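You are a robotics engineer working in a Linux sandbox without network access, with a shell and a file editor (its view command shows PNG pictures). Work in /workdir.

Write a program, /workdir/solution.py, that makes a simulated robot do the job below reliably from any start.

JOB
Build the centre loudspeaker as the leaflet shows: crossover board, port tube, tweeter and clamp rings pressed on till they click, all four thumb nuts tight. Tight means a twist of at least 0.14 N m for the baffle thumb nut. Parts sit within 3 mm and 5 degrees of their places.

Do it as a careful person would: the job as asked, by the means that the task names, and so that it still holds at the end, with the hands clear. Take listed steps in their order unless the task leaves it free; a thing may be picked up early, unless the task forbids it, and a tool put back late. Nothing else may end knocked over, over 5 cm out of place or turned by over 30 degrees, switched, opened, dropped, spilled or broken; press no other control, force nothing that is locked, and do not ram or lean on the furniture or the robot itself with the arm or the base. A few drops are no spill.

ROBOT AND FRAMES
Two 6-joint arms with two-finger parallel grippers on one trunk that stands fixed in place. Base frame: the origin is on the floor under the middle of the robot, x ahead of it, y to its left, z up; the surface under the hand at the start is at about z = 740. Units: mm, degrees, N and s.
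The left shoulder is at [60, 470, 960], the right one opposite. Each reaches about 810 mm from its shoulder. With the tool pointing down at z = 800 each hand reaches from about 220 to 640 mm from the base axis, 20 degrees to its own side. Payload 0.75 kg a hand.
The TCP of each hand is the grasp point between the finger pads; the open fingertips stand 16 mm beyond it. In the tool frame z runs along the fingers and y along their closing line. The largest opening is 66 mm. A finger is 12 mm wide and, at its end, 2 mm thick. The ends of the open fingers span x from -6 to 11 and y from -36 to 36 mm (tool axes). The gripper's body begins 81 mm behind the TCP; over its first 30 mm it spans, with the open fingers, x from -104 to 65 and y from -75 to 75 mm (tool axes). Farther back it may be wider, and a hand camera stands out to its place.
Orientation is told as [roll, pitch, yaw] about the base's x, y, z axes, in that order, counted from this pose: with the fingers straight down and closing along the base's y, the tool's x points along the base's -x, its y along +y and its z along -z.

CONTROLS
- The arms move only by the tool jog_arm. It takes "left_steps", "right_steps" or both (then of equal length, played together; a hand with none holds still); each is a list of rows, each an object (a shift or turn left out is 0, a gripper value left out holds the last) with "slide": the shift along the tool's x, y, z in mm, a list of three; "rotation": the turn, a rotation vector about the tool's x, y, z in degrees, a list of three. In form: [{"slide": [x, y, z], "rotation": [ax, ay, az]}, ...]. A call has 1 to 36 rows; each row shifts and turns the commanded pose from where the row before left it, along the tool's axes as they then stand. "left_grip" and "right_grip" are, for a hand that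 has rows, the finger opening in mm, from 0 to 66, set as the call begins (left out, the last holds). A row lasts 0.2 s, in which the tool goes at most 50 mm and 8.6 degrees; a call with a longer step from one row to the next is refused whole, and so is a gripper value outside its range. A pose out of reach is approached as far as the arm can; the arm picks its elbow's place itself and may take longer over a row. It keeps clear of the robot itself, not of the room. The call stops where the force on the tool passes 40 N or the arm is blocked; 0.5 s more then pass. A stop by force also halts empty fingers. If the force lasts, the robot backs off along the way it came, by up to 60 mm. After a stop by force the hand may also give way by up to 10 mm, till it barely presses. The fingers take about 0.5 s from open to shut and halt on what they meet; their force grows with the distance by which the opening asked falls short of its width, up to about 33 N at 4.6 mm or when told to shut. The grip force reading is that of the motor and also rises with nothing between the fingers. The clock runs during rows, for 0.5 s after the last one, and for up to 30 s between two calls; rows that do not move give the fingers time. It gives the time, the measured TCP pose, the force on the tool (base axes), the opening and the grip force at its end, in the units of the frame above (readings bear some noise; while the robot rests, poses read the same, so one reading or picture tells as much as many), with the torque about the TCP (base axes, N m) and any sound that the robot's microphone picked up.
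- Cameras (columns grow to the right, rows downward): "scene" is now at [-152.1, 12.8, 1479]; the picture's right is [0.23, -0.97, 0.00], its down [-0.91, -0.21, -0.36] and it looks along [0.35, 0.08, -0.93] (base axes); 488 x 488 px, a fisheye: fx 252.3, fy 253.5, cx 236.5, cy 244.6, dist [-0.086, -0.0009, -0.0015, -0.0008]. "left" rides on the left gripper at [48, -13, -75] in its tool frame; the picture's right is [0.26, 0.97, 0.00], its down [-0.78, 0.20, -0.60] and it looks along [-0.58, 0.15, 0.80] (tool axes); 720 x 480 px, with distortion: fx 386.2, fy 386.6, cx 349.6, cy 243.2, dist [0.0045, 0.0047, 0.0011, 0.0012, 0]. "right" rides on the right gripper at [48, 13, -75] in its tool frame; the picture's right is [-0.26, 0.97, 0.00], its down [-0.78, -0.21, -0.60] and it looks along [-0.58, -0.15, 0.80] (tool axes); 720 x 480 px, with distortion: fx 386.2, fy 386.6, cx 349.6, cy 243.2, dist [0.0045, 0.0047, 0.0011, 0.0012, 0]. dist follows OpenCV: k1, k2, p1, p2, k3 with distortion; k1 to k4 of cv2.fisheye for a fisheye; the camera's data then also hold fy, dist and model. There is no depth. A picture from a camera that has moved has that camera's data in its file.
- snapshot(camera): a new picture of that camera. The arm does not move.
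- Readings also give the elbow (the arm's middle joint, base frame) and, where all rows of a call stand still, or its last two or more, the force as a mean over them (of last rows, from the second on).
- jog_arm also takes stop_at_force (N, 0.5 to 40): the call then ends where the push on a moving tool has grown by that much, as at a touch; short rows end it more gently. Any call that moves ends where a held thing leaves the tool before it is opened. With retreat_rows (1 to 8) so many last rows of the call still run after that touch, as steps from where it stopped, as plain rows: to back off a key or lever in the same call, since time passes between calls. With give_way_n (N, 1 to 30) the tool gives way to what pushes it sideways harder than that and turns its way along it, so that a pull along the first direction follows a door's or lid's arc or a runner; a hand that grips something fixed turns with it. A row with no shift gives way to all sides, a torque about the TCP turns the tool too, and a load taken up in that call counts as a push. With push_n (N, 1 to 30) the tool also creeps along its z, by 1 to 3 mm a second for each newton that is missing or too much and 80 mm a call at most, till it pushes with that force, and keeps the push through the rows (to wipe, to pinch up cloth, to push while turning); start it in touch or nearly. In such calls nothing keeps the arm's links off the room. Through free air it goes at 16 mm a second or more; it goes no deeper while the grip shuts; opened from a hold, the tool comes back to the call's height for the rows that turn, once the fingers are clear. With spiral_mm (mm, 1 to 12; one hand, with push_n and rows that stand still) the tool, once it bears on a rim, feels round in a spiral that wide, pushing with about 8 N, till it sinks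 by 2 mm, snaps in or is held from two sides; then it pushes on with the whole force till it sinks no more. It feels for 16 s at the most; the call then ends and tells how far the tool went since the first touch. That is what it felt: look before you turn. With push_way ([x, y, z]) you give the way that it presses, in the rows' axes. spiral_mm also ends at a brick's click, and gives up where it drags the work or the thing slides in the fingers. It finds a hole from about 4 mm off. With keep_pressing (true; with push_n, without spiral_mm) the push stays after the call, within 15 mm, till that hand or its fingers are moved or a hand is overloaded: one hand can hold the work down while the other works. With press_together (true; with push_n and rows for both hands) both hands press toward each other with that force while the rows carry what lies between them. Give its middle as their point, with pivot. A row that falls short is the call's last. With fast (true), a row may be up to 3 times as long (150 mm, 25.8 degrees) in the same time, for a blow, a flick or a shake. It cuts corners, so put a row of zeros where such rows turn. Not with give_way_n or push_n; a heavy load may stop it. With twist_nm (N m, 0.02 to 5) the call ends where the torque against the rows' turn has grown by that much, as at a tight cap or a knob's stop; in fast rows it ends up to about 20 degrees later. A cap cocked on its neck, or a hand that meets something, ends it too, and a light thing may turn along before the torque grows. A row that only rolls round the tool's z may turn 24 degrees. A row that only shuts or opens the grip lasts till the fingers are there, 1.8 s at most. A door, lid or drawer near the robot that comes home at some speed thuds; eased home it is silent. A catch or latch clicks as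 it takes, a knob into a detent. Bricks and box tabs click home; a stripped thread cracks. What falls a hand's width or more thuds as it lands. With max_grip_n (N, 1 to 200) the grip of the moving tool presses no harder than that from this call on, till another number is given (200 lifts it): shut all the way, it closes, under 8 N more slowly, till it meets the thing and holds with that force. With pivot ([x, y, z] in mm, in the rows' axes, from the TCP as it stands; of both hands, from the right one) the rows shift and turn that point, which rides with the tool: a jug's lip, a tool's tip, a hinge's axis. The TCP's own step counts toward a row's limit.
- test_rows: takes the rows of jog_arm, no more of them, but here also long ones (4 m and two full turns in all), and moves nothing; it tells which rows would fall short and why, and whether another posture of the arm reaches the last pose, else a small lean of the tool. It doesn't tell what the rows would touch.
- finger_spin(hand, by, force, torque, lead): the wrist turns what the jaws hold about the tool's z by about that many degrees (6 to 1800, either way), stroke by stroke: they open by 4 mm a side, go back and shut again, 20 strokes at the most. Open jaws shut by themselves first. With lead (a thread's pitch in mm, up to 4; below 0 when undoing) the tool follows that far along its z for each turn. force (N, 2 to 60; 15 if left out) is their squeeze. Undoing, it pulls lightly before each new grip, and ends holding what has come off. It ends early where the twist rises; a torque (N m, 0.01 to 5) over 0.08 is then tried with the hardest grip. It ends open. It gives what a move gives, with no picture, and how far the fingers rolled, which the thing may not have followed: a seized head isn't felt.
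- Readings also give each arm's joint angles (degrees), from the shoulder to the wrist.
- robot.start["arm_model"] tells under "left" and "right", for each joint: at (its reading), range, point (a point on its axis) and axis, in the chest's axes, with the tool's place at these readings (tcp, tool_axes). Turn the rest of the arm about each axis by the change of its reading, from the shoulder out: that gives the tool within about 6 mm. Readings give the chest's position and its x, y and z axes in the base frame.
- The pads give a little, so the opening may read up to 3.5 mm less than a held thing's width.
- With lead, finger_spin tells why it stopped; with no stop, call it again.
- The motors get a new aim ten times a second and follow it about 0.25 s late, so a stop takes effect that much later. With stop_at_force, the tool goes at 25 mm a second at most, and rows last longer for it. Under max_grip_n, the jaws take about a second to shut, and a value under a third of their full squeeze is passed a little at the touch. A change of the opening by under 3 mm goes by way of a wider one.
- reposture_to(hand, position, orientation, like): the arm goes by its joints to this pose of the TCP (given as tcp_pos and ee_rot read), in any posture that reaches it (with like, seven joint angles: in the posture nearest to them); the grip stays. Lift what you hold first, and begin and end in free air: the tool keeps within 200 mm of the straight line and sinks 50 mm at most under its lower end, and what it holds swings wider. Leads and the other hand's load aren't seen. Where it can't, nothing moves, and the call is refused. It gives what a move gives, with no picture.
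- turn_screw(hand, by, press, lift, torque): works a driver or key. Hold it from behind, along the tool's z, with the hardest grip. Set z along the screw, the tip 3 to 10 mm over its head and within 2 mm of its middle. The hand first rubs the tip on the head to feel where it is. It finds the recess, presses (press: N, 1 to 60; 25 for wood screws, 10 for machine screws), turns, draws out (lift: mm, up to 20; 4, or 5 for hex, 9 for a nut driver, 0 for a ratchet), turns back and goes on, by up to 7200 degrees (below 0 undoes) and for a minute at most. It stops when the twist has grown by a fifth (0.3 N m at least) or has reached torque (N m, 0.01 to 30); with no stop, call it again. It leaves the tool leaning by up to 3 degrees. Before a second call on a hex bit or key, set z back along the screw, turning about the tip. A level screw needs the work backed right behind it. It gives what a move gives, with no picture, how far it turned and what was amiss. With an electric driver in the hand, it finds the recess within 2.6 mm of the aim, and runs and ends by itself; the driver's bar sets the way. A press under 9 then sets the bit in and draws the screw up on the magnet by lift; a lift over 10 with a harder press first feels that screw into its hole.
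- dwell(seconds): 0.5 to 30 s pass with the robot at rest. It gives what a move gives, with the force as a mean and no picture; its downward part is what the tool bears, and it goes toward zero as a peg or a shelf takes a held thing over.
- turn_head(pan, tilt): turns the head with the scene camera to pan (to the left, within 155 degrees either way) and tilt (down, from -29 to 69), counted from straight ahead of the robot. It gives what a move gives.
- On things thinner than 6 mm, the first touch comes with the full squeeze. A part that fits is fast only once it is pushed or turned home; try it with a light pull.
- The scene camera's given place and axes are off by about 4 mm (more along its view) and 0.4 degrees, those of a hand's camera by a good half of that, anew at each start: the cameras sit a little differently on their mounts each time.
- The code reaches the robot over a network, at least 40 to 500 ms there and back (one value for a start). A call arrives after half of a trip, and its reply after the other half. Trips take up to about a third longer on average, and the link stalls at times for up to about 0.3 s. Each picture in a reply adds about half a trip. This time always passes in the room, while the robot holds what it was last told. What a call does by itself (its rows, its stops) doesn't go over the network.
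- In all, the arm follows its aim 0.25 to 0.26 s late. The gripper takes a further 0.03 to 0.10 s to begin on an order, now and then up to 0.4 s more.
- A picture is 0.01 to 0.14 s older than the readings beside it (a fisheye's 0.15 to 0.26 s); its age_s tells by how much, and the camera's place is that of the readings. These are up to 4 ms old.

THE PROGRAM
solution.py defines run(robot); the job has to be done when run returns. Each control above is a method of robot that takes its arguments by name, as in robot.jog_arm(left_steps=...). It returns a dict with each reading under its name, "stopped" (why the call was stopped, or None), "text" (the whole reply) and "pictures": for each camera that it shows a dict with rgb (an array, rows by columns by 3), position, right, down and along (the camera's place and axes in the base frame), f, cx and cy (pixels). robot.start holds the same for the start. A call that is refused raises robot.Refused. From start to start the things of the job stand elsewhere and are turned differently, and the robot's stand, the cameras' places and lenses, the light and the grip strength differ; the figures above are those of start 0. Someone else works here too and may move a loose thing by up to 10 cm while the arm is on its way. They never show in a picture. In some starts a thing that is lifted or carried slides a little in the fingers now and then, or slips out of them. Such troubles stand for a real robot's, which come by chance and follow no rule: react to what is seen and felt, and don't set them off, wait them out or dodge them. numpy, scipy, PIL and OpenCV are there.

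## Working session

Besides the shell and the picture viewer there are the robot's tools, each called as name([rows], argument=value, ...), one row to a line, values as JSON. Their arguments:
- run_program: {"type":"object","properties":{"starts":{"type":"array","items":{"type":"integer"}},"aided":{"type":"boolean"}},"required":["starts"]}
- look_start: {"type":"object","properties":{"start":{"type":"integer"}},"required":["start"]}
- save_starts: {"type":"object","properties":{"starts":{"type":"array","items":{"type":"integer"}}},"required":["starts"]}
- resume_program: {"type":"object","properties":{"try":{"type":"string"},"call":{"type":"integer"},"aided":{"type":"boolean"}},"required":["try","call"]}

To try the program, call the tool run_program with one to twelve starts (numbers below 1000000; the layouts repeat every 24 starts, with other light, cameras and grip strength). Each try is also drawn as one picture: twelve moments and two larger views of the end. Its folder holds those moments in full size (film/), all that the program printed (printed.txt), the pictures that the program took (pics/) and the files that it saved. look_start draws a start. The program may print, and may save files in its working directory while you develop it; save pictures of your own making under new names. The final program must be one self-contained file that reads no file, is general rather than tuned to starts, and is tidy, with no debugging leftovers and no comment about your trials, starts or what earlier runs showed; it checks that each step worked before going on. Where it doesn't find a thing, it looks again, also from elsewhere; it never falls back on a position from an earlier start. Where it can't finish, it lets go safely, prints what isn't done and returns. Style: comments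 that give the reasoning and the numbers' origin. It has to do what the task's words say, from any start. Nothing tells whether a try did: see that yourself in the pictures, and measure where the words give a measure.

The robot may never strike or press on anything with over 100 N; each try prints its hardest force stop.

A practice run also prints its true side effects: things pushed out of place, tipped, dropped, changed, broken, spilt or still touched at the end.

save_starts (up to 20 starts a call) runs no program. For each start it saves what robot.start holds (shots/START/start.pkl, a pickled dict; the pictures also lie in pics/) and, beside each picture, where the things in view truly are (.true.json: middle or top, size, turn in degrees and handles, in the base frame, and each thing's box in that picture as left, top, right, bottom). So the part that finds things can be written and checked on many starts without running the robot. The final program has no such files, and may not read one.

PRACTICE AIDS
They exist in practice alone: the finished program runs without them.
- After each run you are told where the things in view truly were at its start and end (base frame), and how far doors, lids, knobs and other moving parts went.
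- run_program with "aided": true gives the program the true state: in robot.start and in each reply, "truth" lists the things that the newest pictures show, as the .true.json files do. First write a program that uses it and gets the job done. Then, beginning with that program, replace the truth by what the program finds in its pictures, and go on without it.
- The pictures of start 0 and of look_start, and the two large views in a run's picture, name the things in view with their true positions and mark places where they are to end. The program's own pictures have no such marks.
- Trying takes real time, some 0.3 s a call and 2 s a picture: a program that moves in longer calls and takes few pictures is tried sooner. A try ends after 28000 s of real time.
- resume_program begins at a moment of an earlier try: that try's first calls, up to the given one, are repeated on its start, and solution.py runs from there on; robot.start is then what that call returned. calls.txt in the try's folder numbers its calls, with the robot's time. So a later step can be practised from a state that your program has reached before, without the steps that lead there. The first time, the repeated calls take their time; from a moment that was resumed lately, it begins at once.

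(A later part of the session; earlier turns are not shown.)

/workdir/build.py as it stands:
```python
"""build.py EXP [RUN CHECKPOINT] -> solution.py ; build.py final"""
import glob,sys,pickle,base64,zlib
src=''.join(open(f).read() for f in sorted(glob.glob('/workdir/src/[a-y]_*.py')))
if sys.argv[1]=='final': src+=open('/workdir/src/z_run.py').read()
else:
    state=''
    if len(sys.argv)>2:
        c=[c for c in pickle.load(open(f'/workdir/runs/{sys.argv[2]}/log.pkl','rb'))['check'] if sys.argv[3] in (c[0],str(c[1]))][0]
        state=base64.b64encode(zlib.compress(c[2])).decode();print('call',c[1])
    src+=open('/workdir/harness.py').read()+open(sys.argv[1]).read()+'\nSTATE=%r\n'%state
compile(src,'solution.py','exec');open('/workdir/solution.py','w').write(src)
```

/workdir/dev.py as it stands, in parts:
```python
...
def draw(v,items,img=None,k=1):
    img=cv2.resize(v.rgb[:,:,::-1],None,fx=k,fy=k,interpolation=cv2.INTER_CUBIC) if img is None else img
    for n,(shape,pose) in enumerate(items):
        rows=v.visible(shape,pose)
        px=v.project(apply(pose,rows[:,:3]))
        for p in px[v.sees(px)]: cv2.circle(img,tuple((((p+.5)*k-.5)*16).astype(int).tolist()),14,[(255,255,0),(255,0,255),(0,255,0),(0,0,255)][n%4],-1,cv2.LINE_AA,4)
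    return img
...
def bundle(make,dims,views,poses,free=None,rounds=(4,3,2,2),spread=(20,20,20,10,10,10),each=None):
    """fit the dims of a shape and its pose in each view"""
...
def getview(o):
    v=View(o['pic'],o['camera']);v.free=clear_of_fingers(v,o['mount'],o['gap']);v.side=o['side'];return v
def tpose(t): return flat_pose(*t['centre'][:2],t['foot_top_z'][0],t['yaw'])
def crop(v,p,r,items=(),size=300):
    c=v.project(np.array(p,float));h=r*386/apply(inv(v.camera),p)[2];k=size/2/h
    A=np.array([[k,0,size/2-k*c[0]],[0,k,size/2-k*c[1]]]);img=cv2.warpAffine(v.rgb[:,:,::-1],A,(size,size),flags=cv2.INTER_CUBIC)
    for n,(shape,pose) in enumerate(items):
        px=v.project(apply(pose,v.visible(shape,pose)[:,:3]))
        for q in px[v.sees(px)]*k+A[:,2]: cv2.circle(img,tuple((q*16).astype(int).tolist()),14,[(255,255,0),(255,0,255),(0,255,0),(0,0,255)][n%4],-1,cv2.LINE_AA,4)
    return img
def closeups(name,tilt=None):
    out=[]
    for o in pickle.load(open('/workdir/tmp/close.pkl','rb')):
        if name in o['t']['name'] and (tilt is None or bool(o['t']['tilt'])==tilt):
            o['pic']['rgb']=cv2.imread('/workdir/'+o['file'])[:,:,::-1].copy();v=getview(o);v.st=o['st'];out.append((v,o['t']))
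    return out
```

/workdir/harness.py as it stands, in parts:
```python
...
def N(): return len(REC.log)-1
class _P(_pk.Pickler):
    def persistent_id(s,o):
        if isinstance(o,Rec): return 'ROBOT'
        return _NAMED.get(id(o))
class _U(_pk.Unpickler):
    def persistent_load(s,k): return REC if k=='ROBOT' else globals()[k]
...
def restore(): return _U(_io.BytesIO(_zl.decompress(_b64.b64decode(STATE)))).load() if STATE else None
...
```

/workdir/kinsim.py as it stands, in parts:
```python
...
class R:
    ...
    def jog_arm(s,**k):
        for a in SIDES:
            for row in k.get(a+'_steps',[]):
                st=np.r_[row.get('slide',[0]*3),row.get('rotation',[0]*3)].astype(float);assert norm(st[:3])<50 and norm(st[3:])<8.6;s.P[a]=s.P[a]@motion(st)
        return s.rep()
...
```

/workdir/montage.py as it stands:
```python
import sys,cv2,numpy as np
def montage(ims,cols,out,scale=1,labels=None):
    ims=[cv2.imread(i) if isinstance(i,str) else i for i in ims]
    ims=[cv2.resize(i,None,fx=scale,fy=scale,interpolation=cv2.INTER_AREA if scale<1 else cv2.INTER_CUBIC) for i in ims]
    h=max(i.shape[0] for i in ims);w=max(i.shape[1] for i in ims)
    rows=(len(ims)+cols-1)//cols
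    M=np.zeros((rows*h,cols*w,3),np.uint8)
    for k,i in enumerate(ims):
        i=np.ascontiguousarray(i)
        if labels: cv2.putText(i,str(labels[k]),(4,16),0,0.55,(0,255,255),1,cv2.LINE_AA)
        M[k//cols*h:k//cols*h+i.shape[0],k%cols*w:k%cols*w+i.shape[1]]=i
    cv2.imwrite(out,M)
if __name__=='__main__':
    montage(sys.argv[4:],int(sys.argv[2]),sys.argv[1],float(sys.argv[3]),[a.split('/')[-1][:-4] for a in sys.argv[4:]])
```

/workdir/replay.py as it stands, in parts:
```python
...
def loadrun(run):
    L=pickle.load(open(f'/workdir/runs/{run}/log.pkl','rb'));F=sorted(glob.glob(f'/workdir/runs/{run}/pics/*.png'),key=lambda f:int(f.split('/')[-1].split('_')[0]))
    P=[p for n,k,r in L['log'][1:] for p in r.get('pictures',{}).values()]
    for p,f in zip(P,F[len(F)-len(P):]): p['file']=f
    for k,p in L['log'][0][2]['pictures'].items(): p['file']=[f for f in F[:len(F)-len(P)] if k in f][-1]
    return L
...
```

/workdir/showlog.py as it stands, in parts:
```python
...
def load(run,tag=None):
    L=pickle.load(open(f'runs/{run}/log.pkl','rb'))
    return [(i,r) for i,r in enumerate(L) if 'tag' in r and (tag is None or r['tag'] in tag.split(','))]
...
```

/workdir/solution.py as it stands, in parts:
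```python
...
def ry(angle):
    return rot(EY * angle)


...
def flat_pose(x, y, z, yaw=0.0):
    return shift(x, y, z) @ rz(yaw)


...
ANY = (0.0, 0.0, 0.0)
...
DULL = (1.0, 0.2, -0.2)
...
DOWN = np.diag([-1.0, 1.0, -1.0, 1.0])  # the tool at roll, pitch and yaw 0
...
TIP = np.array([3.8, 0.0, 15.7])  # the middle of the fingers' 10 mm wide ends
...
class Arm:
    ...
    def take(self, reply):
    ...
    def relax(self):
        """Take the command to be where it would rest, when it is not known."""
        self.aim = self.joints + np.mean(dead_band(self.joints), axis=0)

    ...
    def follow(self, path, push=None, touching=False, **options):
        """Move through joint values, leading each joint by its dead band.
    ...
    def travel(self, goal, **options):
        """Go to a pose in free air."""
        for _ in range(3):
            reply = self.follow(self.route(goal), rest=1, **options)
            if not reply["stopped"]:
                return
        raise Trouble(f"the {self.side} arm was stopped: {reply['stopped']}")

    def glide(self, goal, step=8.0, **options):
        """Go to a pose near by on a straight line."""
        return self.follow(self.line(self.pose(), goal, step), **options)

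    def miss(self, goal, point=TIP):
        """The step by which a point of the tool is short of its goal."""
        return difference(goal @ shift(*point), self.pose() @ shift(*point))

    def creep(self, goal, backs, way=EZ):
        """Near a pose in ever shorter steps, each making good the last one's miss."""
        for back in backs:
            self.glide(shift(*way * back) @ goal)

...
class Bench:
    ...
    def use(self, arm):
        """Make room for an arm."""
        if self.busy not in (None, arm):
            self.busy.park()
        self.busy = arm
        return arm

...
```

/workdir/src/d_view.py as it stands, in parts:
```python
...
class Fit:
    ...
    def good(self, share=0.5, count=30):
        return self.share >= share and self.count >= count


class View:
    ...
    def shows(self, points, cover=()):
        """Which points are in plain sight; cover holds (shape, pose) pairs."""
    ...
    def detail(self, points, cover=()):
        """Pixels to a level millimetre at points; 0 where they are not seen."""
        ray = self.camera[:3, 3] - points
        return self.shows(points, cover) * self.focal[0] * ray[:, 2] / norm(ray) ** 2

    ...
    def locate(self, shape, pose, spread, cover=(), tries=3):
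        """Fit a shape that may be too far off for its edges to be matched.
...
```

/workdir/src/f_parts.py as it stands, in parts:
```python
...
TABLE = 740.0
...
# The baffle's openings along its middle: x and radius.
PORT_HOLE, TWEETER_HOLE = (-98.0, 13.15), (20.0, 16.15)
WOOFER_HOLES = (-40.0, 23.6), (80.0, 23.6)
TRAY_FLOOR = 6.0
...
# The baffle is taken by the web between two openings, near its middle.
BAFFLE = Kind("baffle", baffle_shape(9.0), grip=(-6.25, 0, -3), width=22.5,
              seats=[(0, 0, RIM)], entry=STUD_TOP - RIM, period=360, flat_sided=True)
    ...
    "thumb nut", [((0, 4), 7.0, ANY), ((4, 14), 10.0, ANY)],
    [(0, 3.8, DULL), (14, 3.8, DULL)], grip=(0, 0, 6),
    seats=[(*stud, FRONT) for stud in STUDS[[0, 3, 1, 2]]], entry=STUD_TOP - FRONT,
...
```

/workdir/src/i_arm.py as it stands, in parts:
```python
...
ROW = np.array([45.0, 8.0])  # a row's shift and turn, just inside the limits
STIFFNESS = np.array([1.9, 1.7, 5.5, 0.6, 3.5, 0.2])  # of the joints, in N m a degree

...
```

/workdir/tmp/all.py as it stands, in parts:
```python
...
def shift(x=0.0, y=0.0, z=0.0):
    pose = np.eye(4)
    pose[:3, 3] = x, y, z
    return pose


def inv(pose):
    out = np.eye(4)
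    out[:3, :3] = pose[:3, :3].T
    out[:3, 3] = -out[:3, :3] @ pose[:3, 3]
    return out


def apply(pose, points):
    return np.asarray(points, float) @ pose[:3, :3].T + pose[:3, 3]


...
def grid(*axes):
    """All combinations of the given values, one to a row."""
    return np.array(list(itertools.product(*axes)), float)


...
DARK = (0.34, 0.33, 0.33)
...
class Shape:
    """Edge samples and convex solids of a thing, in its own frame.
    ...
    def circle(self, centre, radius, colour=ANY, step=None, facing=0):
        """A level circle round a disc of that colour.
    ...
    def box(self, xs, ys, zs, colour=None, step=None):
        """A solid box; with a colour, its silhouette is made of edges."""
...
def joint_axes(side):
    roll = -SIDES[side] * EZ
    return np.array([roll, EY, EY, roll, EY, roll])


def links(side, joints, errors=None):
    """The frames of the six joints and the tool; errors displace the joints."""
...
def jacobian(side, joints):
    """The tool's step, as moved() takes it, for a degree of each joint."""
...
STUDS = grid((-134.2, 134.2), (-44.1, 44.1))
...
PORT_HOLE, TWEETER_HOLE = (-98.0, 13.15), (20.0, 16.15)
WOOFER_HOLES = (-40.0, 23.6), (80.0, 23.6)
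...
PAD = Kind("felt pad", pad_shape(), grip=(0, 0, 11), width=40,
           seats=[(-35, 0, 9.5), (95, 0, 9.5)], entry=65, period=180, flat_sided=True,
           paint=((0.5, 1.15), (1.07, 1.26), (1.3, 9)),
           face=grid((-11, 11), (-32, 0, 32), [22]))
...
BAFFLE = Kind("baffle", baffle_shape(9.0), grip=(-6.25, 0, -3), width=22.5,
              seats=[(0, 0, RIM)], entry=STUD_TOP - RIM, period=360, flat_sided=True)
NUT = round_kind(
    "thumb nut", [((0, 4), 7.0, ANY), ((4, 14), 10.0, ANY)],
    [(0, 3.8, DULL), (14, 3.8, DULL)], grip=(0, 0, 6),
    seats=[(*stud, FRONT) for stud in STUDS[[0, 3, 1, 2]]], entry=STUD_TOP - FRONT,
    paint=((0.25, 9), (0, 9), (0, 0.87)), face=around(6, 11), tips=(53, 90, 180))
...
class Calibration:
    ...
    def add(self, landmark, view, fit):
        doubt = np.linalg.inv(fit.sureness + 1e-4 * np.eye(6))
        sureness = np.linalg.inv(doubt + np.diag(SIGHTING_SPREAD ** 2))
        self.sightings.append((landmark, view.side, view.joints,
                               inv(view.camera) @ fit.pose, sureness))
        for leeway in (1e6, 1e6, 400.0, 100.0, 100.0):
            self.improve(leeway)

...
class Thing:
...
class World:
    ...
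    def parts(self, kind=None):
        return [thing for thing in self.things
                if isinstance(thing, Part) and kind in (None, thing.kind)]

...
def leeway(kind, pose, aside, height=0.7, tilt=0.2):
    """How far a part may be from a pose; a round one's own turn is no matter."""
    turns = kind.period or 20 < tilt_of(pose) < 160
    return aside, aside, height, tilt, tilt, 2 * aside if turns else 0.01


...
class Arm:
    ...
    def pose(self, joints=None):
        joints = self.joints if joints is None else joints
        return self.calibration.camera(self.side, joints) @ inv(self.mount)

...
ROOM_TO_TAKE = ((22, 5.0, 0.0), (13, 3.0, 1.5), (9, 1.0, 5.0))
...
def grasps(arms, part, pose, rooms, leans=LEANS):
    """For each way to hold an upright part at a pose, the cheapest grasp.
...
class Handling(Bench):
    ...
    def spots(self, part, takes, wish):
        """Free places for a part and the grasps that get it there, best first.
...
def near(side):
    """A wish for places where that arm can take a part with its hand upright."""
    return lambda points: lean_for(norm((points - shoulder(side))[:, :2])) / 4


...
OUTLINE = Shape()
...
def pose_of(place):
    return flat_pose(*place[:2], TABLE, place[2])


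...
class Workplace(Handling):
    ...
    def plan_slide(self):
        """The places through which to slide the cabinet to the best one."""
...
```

View /workdir/tmp/m.png

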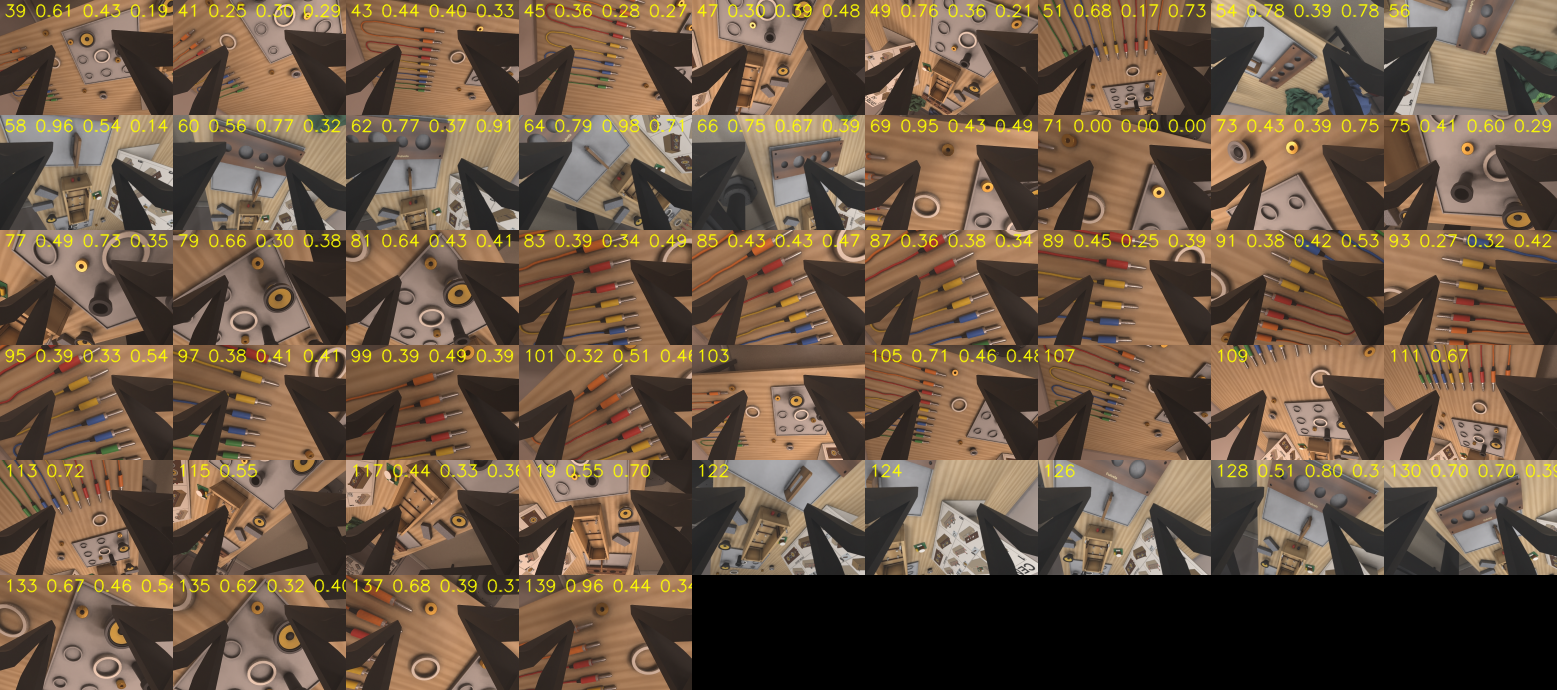

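```bash
cd /workdir; cat >> dev.py <<'EOF'
from replay import loadrun
def runview(L,n):
    o=[o for o in L['looks'] if o['n']==n][0];p=dict(L['log'][n][2]['pictures'][o['side']]);p['rgb']=cv2.imread(p['file'])[:,:,::-1].copy();v=getview({**o,'pic':p});v.n=n;return v
def save(ims,cols,scale=1,labels=None):
    import os
    if os.path.exists('tmp/m.png'): os.remove('tmp/m.png')
    montage(ims,cols,'tmp/m.png',scale,labels)
import io
class _U(pickle.Unpickler):
    def persistent_load(s,k): return None if k=='ROBOT' else globals()[k]
def state(L,name): return _U(io.BytesIO([c for c in L['check'] if name in (c[0],c[1])][0][2])).load()
EOF
cat > t26.py <<'EOF'
from dev import *
L=loadrun('011_start0');ims=[];lab=[]
for n,p in ((79,(424,-294,746)),(81,(424,-294,746)),(133,(424,-294,746)),(135,(424,-294,746)),(69,(369,-370,740)),(75,(544,-146,746)),(77,(544,-146,746))):
    v=runview(L,n);f=v.locate(NUT.shape,shift(*p),leeway(NUT,shift(*p),2.5));ims+=[crop(v,np.add(p,(0,0,7)),18,size=200),crop(v,np.add(p,(0,0,7)),18,[(NUT.shape,f.pose)],size=200)];lab+=[n,'%.2f'%f.share]
b=state(L,'found');P=b.world.parts(BAFFLE)[0]
v=runview(L,66);f=v.locate(BAFFLE.shape,P.pose,(3,3,.5,.1,.1,1));print(f.share,f.pose[:3,3],P.pose[:3,3])
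save(ims,7,1,lab);a=cv2.imread('tmp/m.png');c=draw(v,[(BAFFLE.shape,f.pose)],k=2)[100:600,:1400];cv2.imwrite('tmp/m.png',np.vstack([a,c]))
EOF
OMP_NUM_THREADS=1 python3 t26.py
```

```text
0.6908077994428969 [524.44 524.83 759.12] [524.83 525.22 758.97]
```

View /workdir/tmp/m.png

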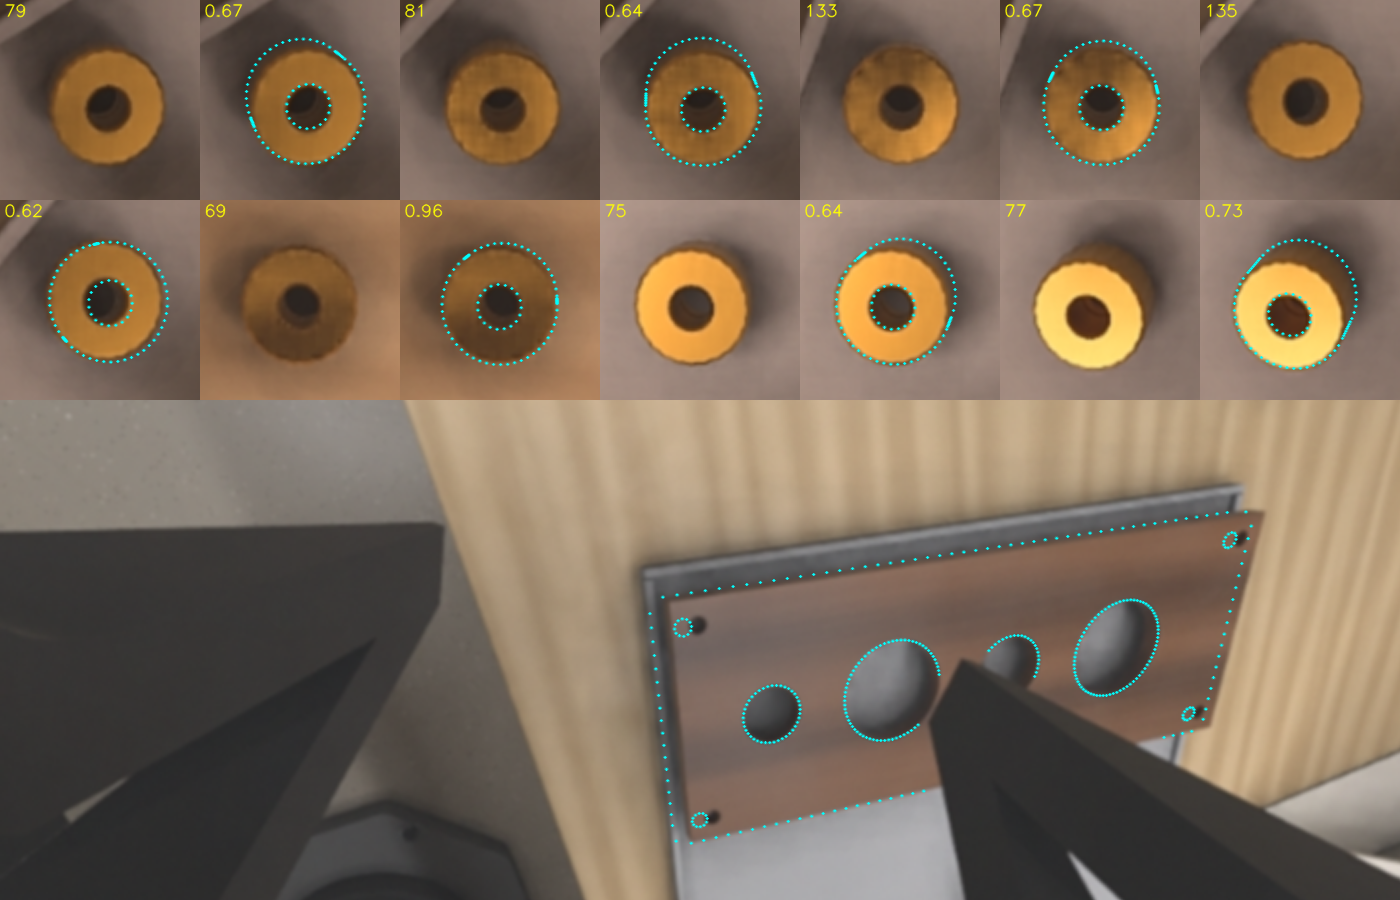

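```bash
cd /workdir; cat t23.py | head -30; cat > t27.py <<'EOF'
from dev import *
LAY=pickle.load(open('tmp/layouts.pkl','rb'))
H=Shape(2.);O=Shape(2.)
for x,r in (PORT_HOLE,TWEETER_HOLE,*WOOFER_HOLES): H.circle((x,0,9),r)
O.box((-145,145),(-55,55),(0,9),DARK,4)
for s in STUDS:O.circle((*s,9),3.5)
for st in range(12):
    D=pickle.load(open(f'tmp/views{st}.pkl','rb'));D=D['views'] if isinstance(D,dict) else D
    t=[t for t in LAY[st] if 'front' in t['name']][0];P=tpose(t);out=[]
    for o in D:
        if 'rgb' not in o['pic'] or o['pic']['rgb'] is None: o['pic']['rgb']=cv2.imread(o['file'])[:,:,::-1].copy()
        v=getview(o)
        if v.shows(apply(P,H.samples[:,:3])).mean()<.7: continue
        a=v.locate(H,P,(8,5,.3,.1,.1,1));b=v.locate(O,P,(5,5,.3,.1,.1,1))
        if a.share>.75 and b.share>.6: out.append(round((inv(b.pose)@a.pose)[0,3],1))
    print(st,t['yaw'],np.array(out))
EOF
OMP_NUM_THREADS=1 python3 t27.py
```

```text
from dev import *
NM={'board':BOARD,'brace':BRACE,'pad':PAD,'tweeter':TWEETER,'tube':TUBE,'woofer':WOOFER,'ring':RING,'nut':NUT}
for st in map(int,sys.argv[1:]):
    V,T=pickle.load(open(f'tmp/views{st}.pkl','rb'));V=[getview(o) for o in V]
    for s in SIDES:
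        w=wood_in([v for v in V if v.side==s])
        for v in V:
            if v.side==s:v.wood=w
    W=World();g=lambda n:[t for t in T if n in t['name']];P=lambda t,a=0:flat_pose(*t['centre'][:2],740,t['yaw']+a)
    W.trays=[Thing('d',tray_shape(135,125,NESTS),P(g('driver')[0],90)),Thing('p',tray_shape(150,140),P(g('panel')[0],90))]
    W.things=W.trays+[Thing('cab',CABINET,truecab(T)),Part(BAFFLE,tpose(g('front')[0]))]
    cells=W.ground(grid(span(270,770,CELL),span(-580,520,CELL)));t0=time.time();o=''
    for n,K in NM.items():
        t1=time.time();fits=W.recognise(K,V,cells,(0,)+(K.tips if K is NUT else ()))
        err=lambda p:min([norm(Part(K,p).middle-t['centre']) for t in g(n)])
        o+=' | %s '%n+' '.join('%.0f%s/%.0f'%(p.share*100,'t%d'%tilt_of(p.pose) if tilt_of(p.pose)>9 else '',err(p.pose)) for p in W.parts(K))+' MISSING'*(len(W.parts(K))<len(K.seats))+' f%.0f'%(100*max([f.share for f in fits if err(f.pose)>25]+[0]))
    print(st,'%.0fs'%(time.time()-t0),o,[t['tilt'] for t in g('nut') if t['tilt']],flush=True)Traceback (most recent call last):
  File "/workdir/t27.py", line 11, in <module>
    if 'rgb' not in o['pic'] or o['pic']['rgb'] is None: o['pic']['rgb']=cv2.imread(o['file'])[:,:,::-1].copy()
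                    ~^^^^^^^
TypeError: list indices must be integers or slices, not str
```

```bash
cd /workdir; sed -i "s/D=D\['views'\] if isinstance(D,dict) else D/D=D[0]/" t27.py; OMP_NUM_THREADS=1 python3 t27.py
```

```text
0 -8.0 [-5.8 -6.1 -6.4 -6.1 -6.1 -7.  -6.7]
1 0.0 [-5.  -5.6]
2 -3.0 [-6.1 -6. ]
3 0.0 [-6.1 -6. ]
4 -1.0 []
5 0.0 [-4.8 -5.  -6.  -5.4]
6 1.0 [-5.9 -6.  -6.4]
7 0.0 [-6.1 -6.3 -5.2 -6.2]
8 0.0 [-6.4  7.4 -6.2]
9 -1.0 [-5.7 -4.6]
10 2.0 [-6.7 -6. ]
11 4.0 [-5.2]
```

```bash
cd /workdir; cat > t27.py <<'EOF'
from dev import *
LAY=pickle.load(open('tmp/layouts.pkl','rb'))
def make(p,w1,t,w2,y,sx,sy,L,W):
    S=Shape(2.)
    for x,r in ((p,13.15),(w1,23.6),(t,16.15),(w2,23.6)): S.circle((x,y,9),r)
    S.box((-L,L),(-W,W),(0,9),DARK,4)
    for s in grid((-sx,sx),(-sy,sy)):S.circle((*s,9),3.5,step=.7)
    return S
d=dict(p=-104,w1=-46,t=14,w2=74,y=0,sx=134.2,sy=44.1,L=145.1,W=55.1);V=[];PP=[]
for v,t in closeups('front'):
    f=v.locate(make(**d),tpose(t),(5,5,.3,.1,.1,1))
    if f.good(.75,120): V.append(v);PP.append(f.pose)
print(len(V))
for st in range(12):
    t=[t for t in LAY[st] if 'front' in t['name']][0];P=tpose(t)
    for o in pickle.load(open(f'tmp/views{st}.pkl','rb'))[0]:
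        v=getview(o)
        if v.detail(apply(P,grid((-130,0,130),(-40,40),[9]))).mean()<.8: continue
        f=v.locate(make(**d),P,(5,5,.3,.1,.1,1))
        if f.good(.8,200): V.append(v);PP.append(f.pose)
print(len(V));bundle(make,d,V,PP,[k for k in d if k!='sx'])
EOF
OMP_NUM_THREADS=1 python3 t27.py
```

```text
30
36
p=-104.15(0.05) w1=-46.10(0.05) t=13.96(0.05) w2=74.00(0.04) y=-0.12(0.02) sy=44.10(0.03) L=145.16(0.04) W=55.23(0.02) median px 0.14
```

```bash
cd /workdir; python3 - <<'EOF'
p='src/f_parts.py';s=open(p).read()
s=s.replace("(-98.0, 13.15), (20.0, 16.15)","(-104.1, 13.15), (14.0, 16.15)").replace("(-40.0, 23.6), (80.0, 23.6)","(-46.0, 23.6), (74.0, 23.6)").replace("grip=(-6.25, 0, -3)","grip=(-12.25, 0, -3)")
s=s.replace("[(0, 3.8, DULL), (14, 3.8, DULL)], grip","[(0, 3.8, DULL), (14, 3.8, DULL), (14, 9.8, ANY)], grip")
open(p,'w').write(s)
EOF
cat > exp4.py <<'EOF'
def body(robot):
    b=restore();D=[];arm=b.use(b.arms[0])
    def rec(tag,goal):
        r=robot.log[-1][2];D.append(dict(tag=tag,aim=arm.aim.copy(),q=arm.joints.copy(),f=r['left_force'],m=r['left_moment']))
        print(tag,'lead',arm.aim-arm.joints,'f',arm.force,'m',r['left_moment'],'miss',arm.miss(goal).round(1),r['time'])
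    for x,y,yaw,lean in ((430,80,0,0),(450,60,20,25)):
        goal=flat_pose(x,y,TABLE,yaw)@ry(-lean)@DOWN@shift(*-TIP)
        arm.travel(shift(z=25)@goal,grip=0);arm.creep(goal,(8,3));rec('air',goal)
        arm.glide(shift(z=-2)@goal,2,push=0);rec('p0',goal);q=arm.joints.copy();last=0
        for p in (5,10,17,24,10,0):
            for k in (0.5,1): arm.follow([q],push=last+(p-last)*k,rest=2)
            last=p;rec('p%d'%p,goal)
        arm.glide(shift(z=10)@goal);arm.glide(shift(z=2)@goal);rec('air',goal)
        for p in (10,25):
            r=arm.take(robot.jog_arm(left_steps=[{}]*20,push_n=p,keep_pressing=True,push_way=(-arm.pose()[2,:3]).tolist()));rec('builtin%d'%p,goal)
        print(r['text'])
        r=arm.take(robot.jog_arm(left_steps=[{}]*2));rec('after',goal)
        r=arm.take(robot.jog_arm(left_steps=[{}]*20,push_n=20));rec('builtin nokeep',goal)
        r=arm.take(robot.jog_arm(left_steps=[{}]*2));rec('after',goal)
        for k in range(3): r=arm.take(robot.jog_arm(left_steps=[{'slide':[0,0,-10]}]*2+[{}]*2));rec('up20',goal)
        arm.relax();arm.glide(shift(z=60)@goal)
    _pk.dump(D,open('press.pkl','wb'))
EOF
python3 - <<'EOF'
p='/workdir/harness.py';s=open(p).read()
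s=s.replace("        if isinstance(o,Rec): return 'ROBOT'\n","        if isinstance(o,Rec): return 'ROBOT'\n        if isinstance(o,np.ndarray) and o.ndim==3 and o.size>5e5: return '_BLANK'\n")
s=s.replace("class _P(","_BLANK=np.zeros((480,720,3),np.uint8)\nclass _P(")
open(p,'w').write(s)
EOF
python3 build.py exp4.py 011_start8 near; ls -la solution.py
```

```text
call 248
-rw-r--r-- 1 agent agent 11447008 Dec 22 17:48 solution.py
```

resume_program(try="011_start8", call=248, aided=true)

```text
start 8: the program ran to its end; ended at 693 s after 55 calls; force stops 12, the hardest at 53 N; side effects: none; picture: runs/012_start8/film.png
truly, at the start (base frame, mm): speaker cabinet middle [450.0, 70.0, 788.0], turned -90.0 degrees; window brace middle [462.0, 330.0, 778.0], turned 0.0 degrees; front baffle middle [430.0, 470.0, 762.0], turned 0.0 degrees; felt pad middle [320.0, 330.0, 757.0], turned 0.0 degrees; felt pad middle [607.0, 148.0, 751.0], turned 126.0 degrees; woofer middle [342.0, 105.0, 761.0], turned -114.0 degrees; woofer middle [612.0, -223.0, 761.0], turned -48.0 degrees; crossover board middle [536.0, 370.0, 757.0], turned -95.0 degrees; tweeter middle [336.0, -262.0, 758.0], turned -176.0 degrees; port tube middle [410.0, -208.0, 773.0], turned -171.0 degrees; clamp ring middle [605.0, -136.0, 746.0], turned 86.0 degrees; clamp ring middle [396.0, -398.0, 746.0], turned -92.0 degrees; baffle thumb nut middle [472.0, -95.0, 750.0], turned -170.0 degrees; baffle thumb nut middle [528.0, -85.0, 747.0], turned 18.0 degrees; baffle thumb nut middle [520.0, -197.0, 753.0], turned -129.0 degrees; speaker driver tray middle [420.0, -240.0, 746.0], turned -90.0 degrees
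truly, at the end (base frame, mm): speaker cabinet middle [288.0, 55.0, 788.0], turned -90.0 degrees; window brace middle [462.0, 330.0, 778.0], turned 0.0 degrees; front baffle middle [430.0, 470.0, 762.0], turned 0.0 degrees; felt pad middle [320.0, 330.0, 757.0], turned 0.0 degrees; felt pad middle [607.0, 148.0, 751.0], turned 126.0 degrees; woofer middle [402.0, 300.0, 767.0], turned -113.0 degrees; woofer middle [612.0, -223.0, 761.0], turned -48.0 degrees; tweeter middle [336.0, -262.0, 758.0], turned -176.0 degrees; port tube middle [410.0, -208.0, 773.0], turned -171.0 degrees; clamp ring middle [605.0, -136.0, 746.0], turned 86.0 degrees; clamp ring middle [396.0, -398.0, 746.0], turned -92.0 degrees; baffle thumb nut middle [520.0, -197.0, 753.0], turned -129.0 degrees; orange plug middle [300.0, -571.0, 746.0], turned -175.0 degrees; orange plug middle [340.0, -571.0, 746.0], turned -80.0 degrees; speaker driver tray middle [420.0, -240.0, 746.0], turned -90.0 degrees; red plug middle [374.0, -571.0, 746.0], turned -6.0 degrees
```

```bash
cd /workdir; cat runs/012*/out.txt | cut -c1-220
```

```text
air lead [ 0.08 -0.3  -0.63 -0.28 -0.31  0.16] f [-12.9  12.6   4.7] m [0.23, 0.27, 0.01] miss [ 2.  -1.4 -0.5 -0.3 -0.6 -0.1] 613.2
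p0 lead [ 0.03  0.15 -0.44 -0.28 -0.39 -0.1 ] f [ 4.4 -3.2 12.3] m [0.31, 0.33, 0.02] miss [ 1.  -0.3 -0.1 -0.  -0.2 -0.2] 614.2
p5 lead [ 0.01  1.45 -0.17 -0.02  0.01  0.01] f [-7.19  8.75 18.32] m [0.11, 0.14, 0.01] miss [ 0.9 -0.3 -0.1 -0.  -0.2 -0.2] 616.6
p10 lead [ 0.01  2.87  0.5   0.03 -0.42 -0.03] f [-16.39  18.55  28.72] m [-0.23, -0.2, -0.01] miss [ 0.8 -0.3 -0.2 -0.2 -0.3 -0.2] 619.0
  [10] jog_arm stopped=stopped in row 3 (left hand): the force on the tool passed its limit at 40 N (the readings are from after the stop); the commanded pose is now the measured one []
  [11] jog_arm stopped=stopped in row 4 (left hand): the force on the tool passed its limit at 44 N (the readings are from after the stop); the commanded pose is now the measured one []
p17 lead [ 0.   -1.5  -0.44  0.    0.03  0.  ] f [ 2.18 -2.36 39.81] m [-0.2, -0.2, 0.0] miss [ 0.8 -0.2 -0.2 -0.3 -0.2 -0.1] 621.3
  [12] jog_arm stopped=stopped in row 4 (left hand): the force on the tool passed its limit at 42 N (the readings are from after the stop); the commanded pose is now the measured one []
  [13] jog_arm stopped=stopped in row 4 (left hand): the force on the tool passed its limit at 49 N (the readings are from after the stop); the commanded pose is now the measured one []
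p24 lead [ 0.   -1.49 -0.44  0.    0.03  0.  ] f [-4.1  4.1  1. ] m [-0.28, -0.14, 0.0] miss [ 0.7 -0.2 -0.1  0.2 -0.  -0.1] 623.8
  [14] jog_arm stopped=stopped in row 4 (left hand): the force on the tool passed its limit at 40 N (the readings are from after the stop); the commanded pose is now the measured one []
p10 lead [ 0.09  2.96  0.46  0.03 -0.1   0.34] f [ 1.04 -3.16 32.02] m [0.12, -0.12, -0.09] miss [-0.1 -0.3 -0.2  0.  -0.2 -0.1] 626.5
p0 lead [ 0.2  -0.06 -0.33  0.1   0.35  0.23] f [ 3.89 -3.56 13.24] m [-0.02, -0.06, -0.03] miss [ 0.1 -0.2 -0.2  0.1 -0.  -0.1] 628.9
air lead [ 0.18 -0.27 -0.6  -0.04 -0.22  0.01] f [-15.6  17.    5.9] m [-0.28, -0.17, 0.1] miss [ 0.2 -1.9 -0.1 -0.4 -0.2  0. ] 630.7
builtin10 lead [ 0.15 -0.38 -0.4   0.04 -0.24  0.05] f [-14.17  15.32  13.97] m [0.06, 0.16, 0.08] miss [-0.4 -1.4  0.  -0.5 -0.1  0.1] 635.3
  [21] jog_arm stopped=stopped in row 5 (left hand): the force on the tool passed its limit at 40 N (the readings are from after the stop); the commanded pose is now the measured one []
builtin25 lead [ 0.12 -0.42 -0.33  0.12 -0.35 -0.02] f [-14.18  15.96  21.93] m [-0.23, -0.21, 0.0] miss [-0.3 -1.4  0.  -0.5 -0.1  0.1] 636.8
time: 636.8
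left_tcp_pos: [431.9, 82.5, 756.3]
left_ee_rot: [0.9, 1.5, 0.1]
left_force: [-5.1, 5.6, 1.6]
left_mean force: [-14.18, 15.96, 21.93]
left_moment: [-0.23, -0.21, 0.0]
left_finger_gap: 0.0
left_gripper_force: 0.1
left_joint angles: [46.0, 53.2, 0.0, 63.8, 0.6, 64.8, 45.8]
left_elbow: [250.3, 273.4, 1092.3]
right_tcp_pos: [293.9, -544.9, 1042.8]
right_ee_rot: [-0.5, 0.4, 1.4]
right_force: [-1.9, 0.3, -0.7]
right_mean force: [-1.2, 0.87, -0.51]
right_moment: [-0.03, -0.08, -0.01]
right_finger_gap: 65.8
right_gripper_force: 0.1
right_joint angles: [-17.3, -21.2, 0.0, 114.8, -0.6, 86.7, -18.7]
right_elbow: [8.9, -452.0, 1259.7]
left joints allow a turn about the tool's z of: [220.0, -130.0]
chest position: [0.2, -0.2, 960.1]
chest axes: [[1.0, 0.0, 0.0001], [0.0, 1.0, 0.0], [-0.0001, 0.0, 1.0]]
head pan, tilt: [0.0, 48.0]
stops so far: 6, the hardest at 49 N
stopped in row 5 (left hand): the force on the tool passed its limit at 40 N (the readings are from after the stop); the commanded pose is now the measured one
after lead [ 0.11 -0.47 -0.18  0.12 -0.45 -0.03] f [-5.99  6.38  0.39] m [-0.11, -0.02, -0.01] miss [-0.5 -1.1 -0.2 -0.5 -0.1  0.1] 637.8
builtin nokeep lead [ 0.08 -0.45 -0.24  0.06  0.37  0.16] f [-12.39  12.81  21.1 ] m [0.34, 0.51, -0.06] miss [-2.   1.3 -0.1  0.   0.4  0.3] 642.4
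after lead [ 0.07 -0.46 -0.21  0.06  0.35  0.15] f [-10.79  11.08  23.26] m [0.31, 0.46, -0.05] miss [-2.   1.4 -0.1  0.   0.4  0.3] 643.4
up20 lead [ 0.07 -0.5  -0.15  0.06  0.05  0.25] f [-2.46  3.08  1.81] m [-0.27, -0.23, 0.01] miss [-1.4  0.7  0.  -0.2  0.2  0.4] 644.8
up20 lead [ 0.07 -0.41 -0.18  0.11 -1.92  0.15] f [ 11.14 -12.57  -7.02] m [-0.22, -0.21, 0.04] miss [ 3.6 -4.7 -1.  -1.6 -1.1  0.3] 646.2
up20 lead [ 0.1   1.32  0.    0.11 -4.54  0.19] f [-2.44  1.78 -7.06] m [-0.25, -0.23, 0.01] miss [  5.1  -6.6 -18.4  -2.1  -1.6   0.3] 647.6
air lead [-0.01  0.11 -0.87  0.1   0.07 -0.14] f [-7.4  8.   3.7] m [0.3, 0.07, 0.13] miss [ 0.1  0.3 -4.9  0.2  0.1  0.1] 655.5
p0 lead [ 0.02  0.34 -0.72 -0.25 -0.1   0.45] f [-13.8  19.5   8. ] m [-0.3, 0.01, -0.09] miss [-0.5  1.  -2.   0.2  0.1  0.2] 656.9
p5 lead [-0.08  1.51 -0.01  0.85 -0.04 -0.22] f [-2.12  1.33 18.36] m [0.23, 0.26, 0.21] miss [-0.7  1.  -2.   0.2  0.2  0.2] 659.3
p10 lead [-0.15  3.11  0.36  1.55 -0.13 -0.21] f [-1.23  0.77 28.25] m [0.24, 0.3, 0.19] miss [-0.8  0.9 -2.   0.1  0.2  0.2] 661.7
  [37] jog_arm stopped=stopped in row 3 (left hand): the force on the tool passed its limit at 40 N (the readings are from after the stop); the commanded pose is now the measured one []
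  [38] jog_arm stopped=stopped in row 4 (left hand): the force on the tool passed its limit at 51 N (the readings are from after the stop); the commanded pose is now the measured one []
p17 lead [ 0.   -1.49 -0.44  0.    0.03  0.  ] f [  5.66 -10.04  39.89] m [-0.26, -0.1, -0.17] miss [-0.5  0.8 -2.  -0.   0.3  0.2] 664.4
  [39] jog_arm stopped=stopped in row 4 (left hand): the force on the tool passed its limit at 53 N (the readings are from after the stop); the commanded pose is now the measured one []
  [40] jog_arm stopped=stopped in row 4 (left hand): the force on the tool passed its limit at 44 N (the readings are from after the stop); the commanded pose is now the measured one []
p24 lead [ 0.   -1.49 -0.44  0.    0.03  0.  ] f [-1.   2.7  1.5] m [-0.29, 0.04, -0.13] miss [-0.7  1.  -2.   0.   0.1  0.2] 667.0
  [41] jog_arm stopped=stopped in row 4 (left hand): the force on the tool passed its limit at 40 N (the readings are from after the stop); the commanded pose is now the measured one []
p10 lead [-0.21  3.23  0.07  1.84  0.1  -0.48] f [-0.95  2.78 28.21] m [0.01, -0.12, -0.05] miss [-0.8  0.7 -2.1  0.1  0.4  0.3] 669.8
p0 lead [-0.18 -0.13 -0.7   0.4   0.07 -0.26] f [ 3.53 -6.45  9.85] m [0.25, 0.18, 0.18] miss [-0.5  0.9 -2.   0.1  0.2  0.2] 672.1
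air lead [-0.13 -0.09 -0.36 -0.24 -0.38  0.25] f [-8.4 10.   7.6] m [0.07, 0.14, 0.07] miss [ 1.5 -1.1 -2.2 -0.4 -0.3 -0.1] 674.0
builtin10 lead [-0.22 -0.25 -0.21  0.23 -0.36  0.01] f [-11.14  13.04  14.15] m [0.05, 0.2, -0.01] miss [ 0.6 -0.7 -2.  -0.6  0.1  0. ] 678.6
  [48] jog_arm stopped=stopped in row 5 (left hand): the force on the tool passed its limit at 40 N (the readings are from after the stop); the commanded pose is now the measured one []
builtin25 lead [-0.37 -0.34 -0.15  0.7  -0.46 -0.32] f [-14.44  15.87  21.02] m [-0.24, -0.13, -0.15] miss [ 0.5 -0.5 -2.  -0.8  0.4  0.1] 680.0
time: 680.0
left_tcp_pos: [445.0, 62.4, 758.1]
left_ee_rot: [1.7, -25.0, 20.0]
left_force: [-4.7, 6.1, 1.4]
left_mean force: [-14.44, 15.87, 21.02]
left_moment: [-0.24, -0.13, -0.15]
left_finger_gap: 0.0
left_gripper_force: 0.0
left_joint angles: [55.2, 54.1, 0.0, 65.6, -29.0, 58.8, 90.4]
left_elbow: [218.4, 243.1, 1087.6]
right_tcp_pos: [294.0, -544.9, 1042.4]
right_ee_rot: [-0.4, 0.5, 1.4]
right_force: [-0.5, -0.1, 0.2]
right_mean force: [-0.26, 0.14, 0.03]
right_moment: [0.03, 0.02, 0.02]
right_finger_gap: 65.8
right_gripper_force: 0.2
right_joint angles: [-17.3, -21.1, 0.0, 114.8, -0.6, 86.8, -18.7]
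right_elbow: [8.9, -454.9, 1259.5]
left joints allow a turn about the tool's z of: [260.0, -80.0]
chest position: [0.2, -0.2, 960.1]
chest axes: [[1.0, 0.0, 0.0001], [0.0, 1.0, 0.0], [-0.0001, 0.0, 1.0]]
head pan, tilt: [0.0, 48.0]
stops so far: 12, the hardest at 53 N
stopped in row 5 (left hand): the force on the tool passed its limit at 40 N (the readings are from after the stop); the commanded pose is now the measured one
after lead [-0.37 -0.34 -0.15  0.7  -0.46 -0.32] f [ 4.07 -6.91  0.88] m [0.28, 0.16, 0.15] miss [ 0.5 -0.5 -2.  -0.8  0.4  0.1] 681.0
builtin nokeep lead [-0.22 -0.93  0.96  0.91  0.7  -0.16] f [-18.6   16.2   19.35] m [0.3, 0.38, 0.2] miss [-5.2  6.1 -2.   0.5  1.2  0.7] 685.6
after lead [-0.2  -0.95  1.01  0.91  0.69 -0.13] f [-18.02  15.    21.32] m [0.36, 0.43, 0.19] miss [-5.4  6.1 -2.   0.5  1.2  0.7] 686.6
up20 lead [-0.23 -0.9   0.91  1.04  0.52 -0.25] f [ 10.73 -15.97   2.14] m [-0.07, -0.1, -0.03] miss [-5.1  5.2 -2.2  0.3  1.2  0.6] 688.0
up20 lead [-0.76  0.15 -0.86  0.17 -1.14 -0.29] f [ 12.02 -16.36  -8.07] m [-0.24, -0.18, -0.2] miss [ 7.  -1.8 -2.6 -1.3 -0.3 -0. ] 689.4
up20 lead [-1.69  2.42 -1.47 -0.32 -3.09 -0.2 ] f [ 11.8  -16.76  -7.43] m [-0.16, -0.16, -0.12] miss [ 15.    1.8 -21.1  -1.4  -0.3  -0.1] 690.8
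END calls 55 MB 130 real 59 cpu 1
```

```bash
cd /workdir; cat > t28.py <<'EOF'
from dev import *
D=pickle.load(open('runs/012_start8/press.pkl','rb'))
for d in D:
    if d['tag'] in('p0','p5','p10','air'):
        *F,T=links('left',d['q']);A=np.einsum('nab,nb->na',np.array(F)[:,:3,:3],joint_axes('left'));w=F[4][:3,3]
        tau=[-np.cross(A[i],w-F[i][:3,3])@d['f']/1000-A[i]@d['m'] if i<3 else -A[i]@d['m'] for i in range(6)]
        print(d['tag'],d['aim']-d['q'],np.array(tau),'perN',-np.degrees(jacobian('left',d['q'])[2])/1000)
EOF
python3 t28.py
```

```text
air [ 0.08 -0.3  -0.63 -0.28 -0.31  0.16] [-0.27  2.13 -1.57 -0.04 -0.35 -0.01] perN [ 0.    0.54  0.26 -0.   -0.01 -0.  ]
p0 [ 0.03  0.15 -0.44 -0.28 -0.39 -0.1 ] [ 0.53  6.23  3.56 -0.03 -0.45 -0.03] perN [ 0.    0.54  0.26 -0.   -0.    0.  ]
p5 [ 0.01  1.45 -0.17 -0.02  0.01  0.01] [ 0.52  9.97  3.34 -0.03 -0.18 -0.01] perN [ 0.    0.54  0.26 -0.   -0.    0.  ]
p10 [ 0.01  2.87  0.5   0.03 -0.42 -0.03] [ 0.05 15.84  4.48 -0.01  0.3   0.01] perN [ 0.    0.54  0.26 -0.   -0.01  0.  ]
p10 [ 0.09  2.96  0.46  0.03 -0.1   0.34] [-1.27 17.62  8.76  0.19 -0.    0.09] perN [ 0.    0.54  0.26 -0.   -0.    0.  ]
p0 [ 0.2  -0.06 -0.33  0.1   0.35  0.23] [-0.35  6.4   3.6   0.04  0.06  0.03] perN [ 0.    0.54  0.26 -0.   -0.    0.  ]
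air [ 0.18 -0.27 -0.6  -0.04 -0.22  0.01] [ 0.43  3.43 -1.26 -0.11  0.32 -0.09] perN [ 0.    0.54  0.26 -0.   -0.01 -0.  ]
air [-0.01  0.11 -0.87  0.1   0.07 -0.14] [-0.65  1.52 -0.92  0.04 -0.33  0.01] perN [ 0.    0.56  0.28  0.07 -0.    0.  ]
p0 [ 0.02  0.34 -0.72 -0.25 -0.1   0.45] [-0.12  4.07 -1.22 -0.11  0.29 -0.03] perN [ 0.    0.56  0.28  0.07 -0.    0.  ]
p5 [-0.08  1.51 -0.01  0.85 -0.04 -0.22] [-0.65 10.15  4.33 -0.17 -0.37 -0.06] perN [ 0.    0.56  0.28  0.07 -0.   -0.  ]
p10 [-0.15  3.11  0.36  1.55 -0.13 -0.21] [-0.59 14.82  7.03 -0.19 -0.38 -0.03] perN [ 0.    0.56  0.28  0.07 -0.    0.  ]
p10 [-0.21  3.23  0.07  1.84  0.1  -0.48] [ 0.43 16.34  6.43  0.12  0.05  0.03] perN [ 0.    0.56  0.28  0.07 -0.    0.  ]
p0 [-0.18 -0.13 -0.7   0.4   0.07 -0.26] [-0.42  4.39  3.2  -0.09 -0.34 -0.04] perN [ 0.    0.56  0.28  0.07 -0.   -0.  ]
air [-0.13 -0.09 -0.36 -0.24 -0.38  0.25] [-0.54  3.7  -0.09 -0.1  -0.13 -0.01] perN [ 0.    0.55  0.28  0.07 -0.01  0.  ]
```

```bash
cd /workdir; sed -i 's/STIFFNESS = np.array(\[1.9, 1.7, 5.5, 0.6, 3.5, 0.2\])/STIFFNESS = np.array([1.9, 3.6, 6.5, 1.0, 3.5, 0.2])/' src/i_arm.py; sed -i "s/return None if k=='ROBOT' else globals()\[k\]/return None if k=='ROBOT' else np.zeros((480,720,3),np.uint8) if k=='_BLANK' else globals()[k]/" dev.py; cat > t29.py <<'EOF'
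from dev import *
L=loadrun('011_start0');b=state(L,'found');path=b.plan_slide();print(path[[0,-1]])
for p in b.world.parts(PAD): print(len(grasps(b.arms,p,p.pose,ROOM_TO_TAKE)))
b.world.things+=[Thing("way", OUTLINE, pose_of(place)) for place in path[::-3]]
for p in b.world.parts(PAD):
    T=grasps(b.arms,p,p.pose,ROOM_TO_TAKE);print(len(T),list(b.spots(p,T,near('left')))[:6])
EOF
OMP_NUM_THREADS=1 python3 t29.py; python3 show.py 011_start0 5 0.42 140-186; sed -n 140,186p runs/011_start0/calls.txt | tr '\n' ';'
```

```text
[[538.1  109.34 -89.94]
 [400.1   93.34 -95.94]]
4
9
4 [array([435.  , 402.73, 746.  ]), array([465.  , 402.73, 746.  ]), array([465.  , 373.02, 746.  ])]
9 [array([435.  , 402.73, 746.  ]), array([465.  , 402.73, 746.  ]), array([465.  , 373.02, 746.  ])]
14
140 343.1 s jog_arm;141 349.0 s jog_arm;142 349.5 s snapshot;143 351.9 s jog_arm;144 352.3 s snapshot;145 354.2 s jog_arm;146 355.6 s jog_arm;147 356.9 s jog_arm;148 358.1 s jog_arm;149 360.0 s jog_arm;150 362.2 s jog_arm;151 362.9 s snapshot;152 370.2 s jog_arm;153 370.7 s snapshot;154 372.5 s jog_arm;155 373.7 s jog_arm;156 375.3 s jog_arm;157 376.5 s jog_arm;158 377.9 s jog_arm;159 380.2 s jog_arm;160 380.6 s snapshot;161 385.9 s jog_arm;162 386.5 s snapshot;163 388.6 s jog_arm;164 390.1 s jog_arm;165 391.3 s jog_arm;166 392.8 s jog_arm;167 395.6 s jog_arm;168 396.1 s snapshot;169 399.4 s jog_arm;170 399.9 s snapshot;171 403.2 s jog_arm;172 403.6 s snapshot;173 406.9 s jog_arm;174 407.7 s snapshot;175 409.4 s jog_arm;176 410.8 s jog_arm;177 413.4 s jog_arm;178 420.0 s jog_arm;179 420.5 s snapshot;180 423.7 s jog_arm;181 424.2 s snapshot;182 430.1 s jog_arm;183 435.9 s jog_arm;184 436.4 s snapshot;185 441.1 s jog_arm;186 441.6 s snapshot;
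```

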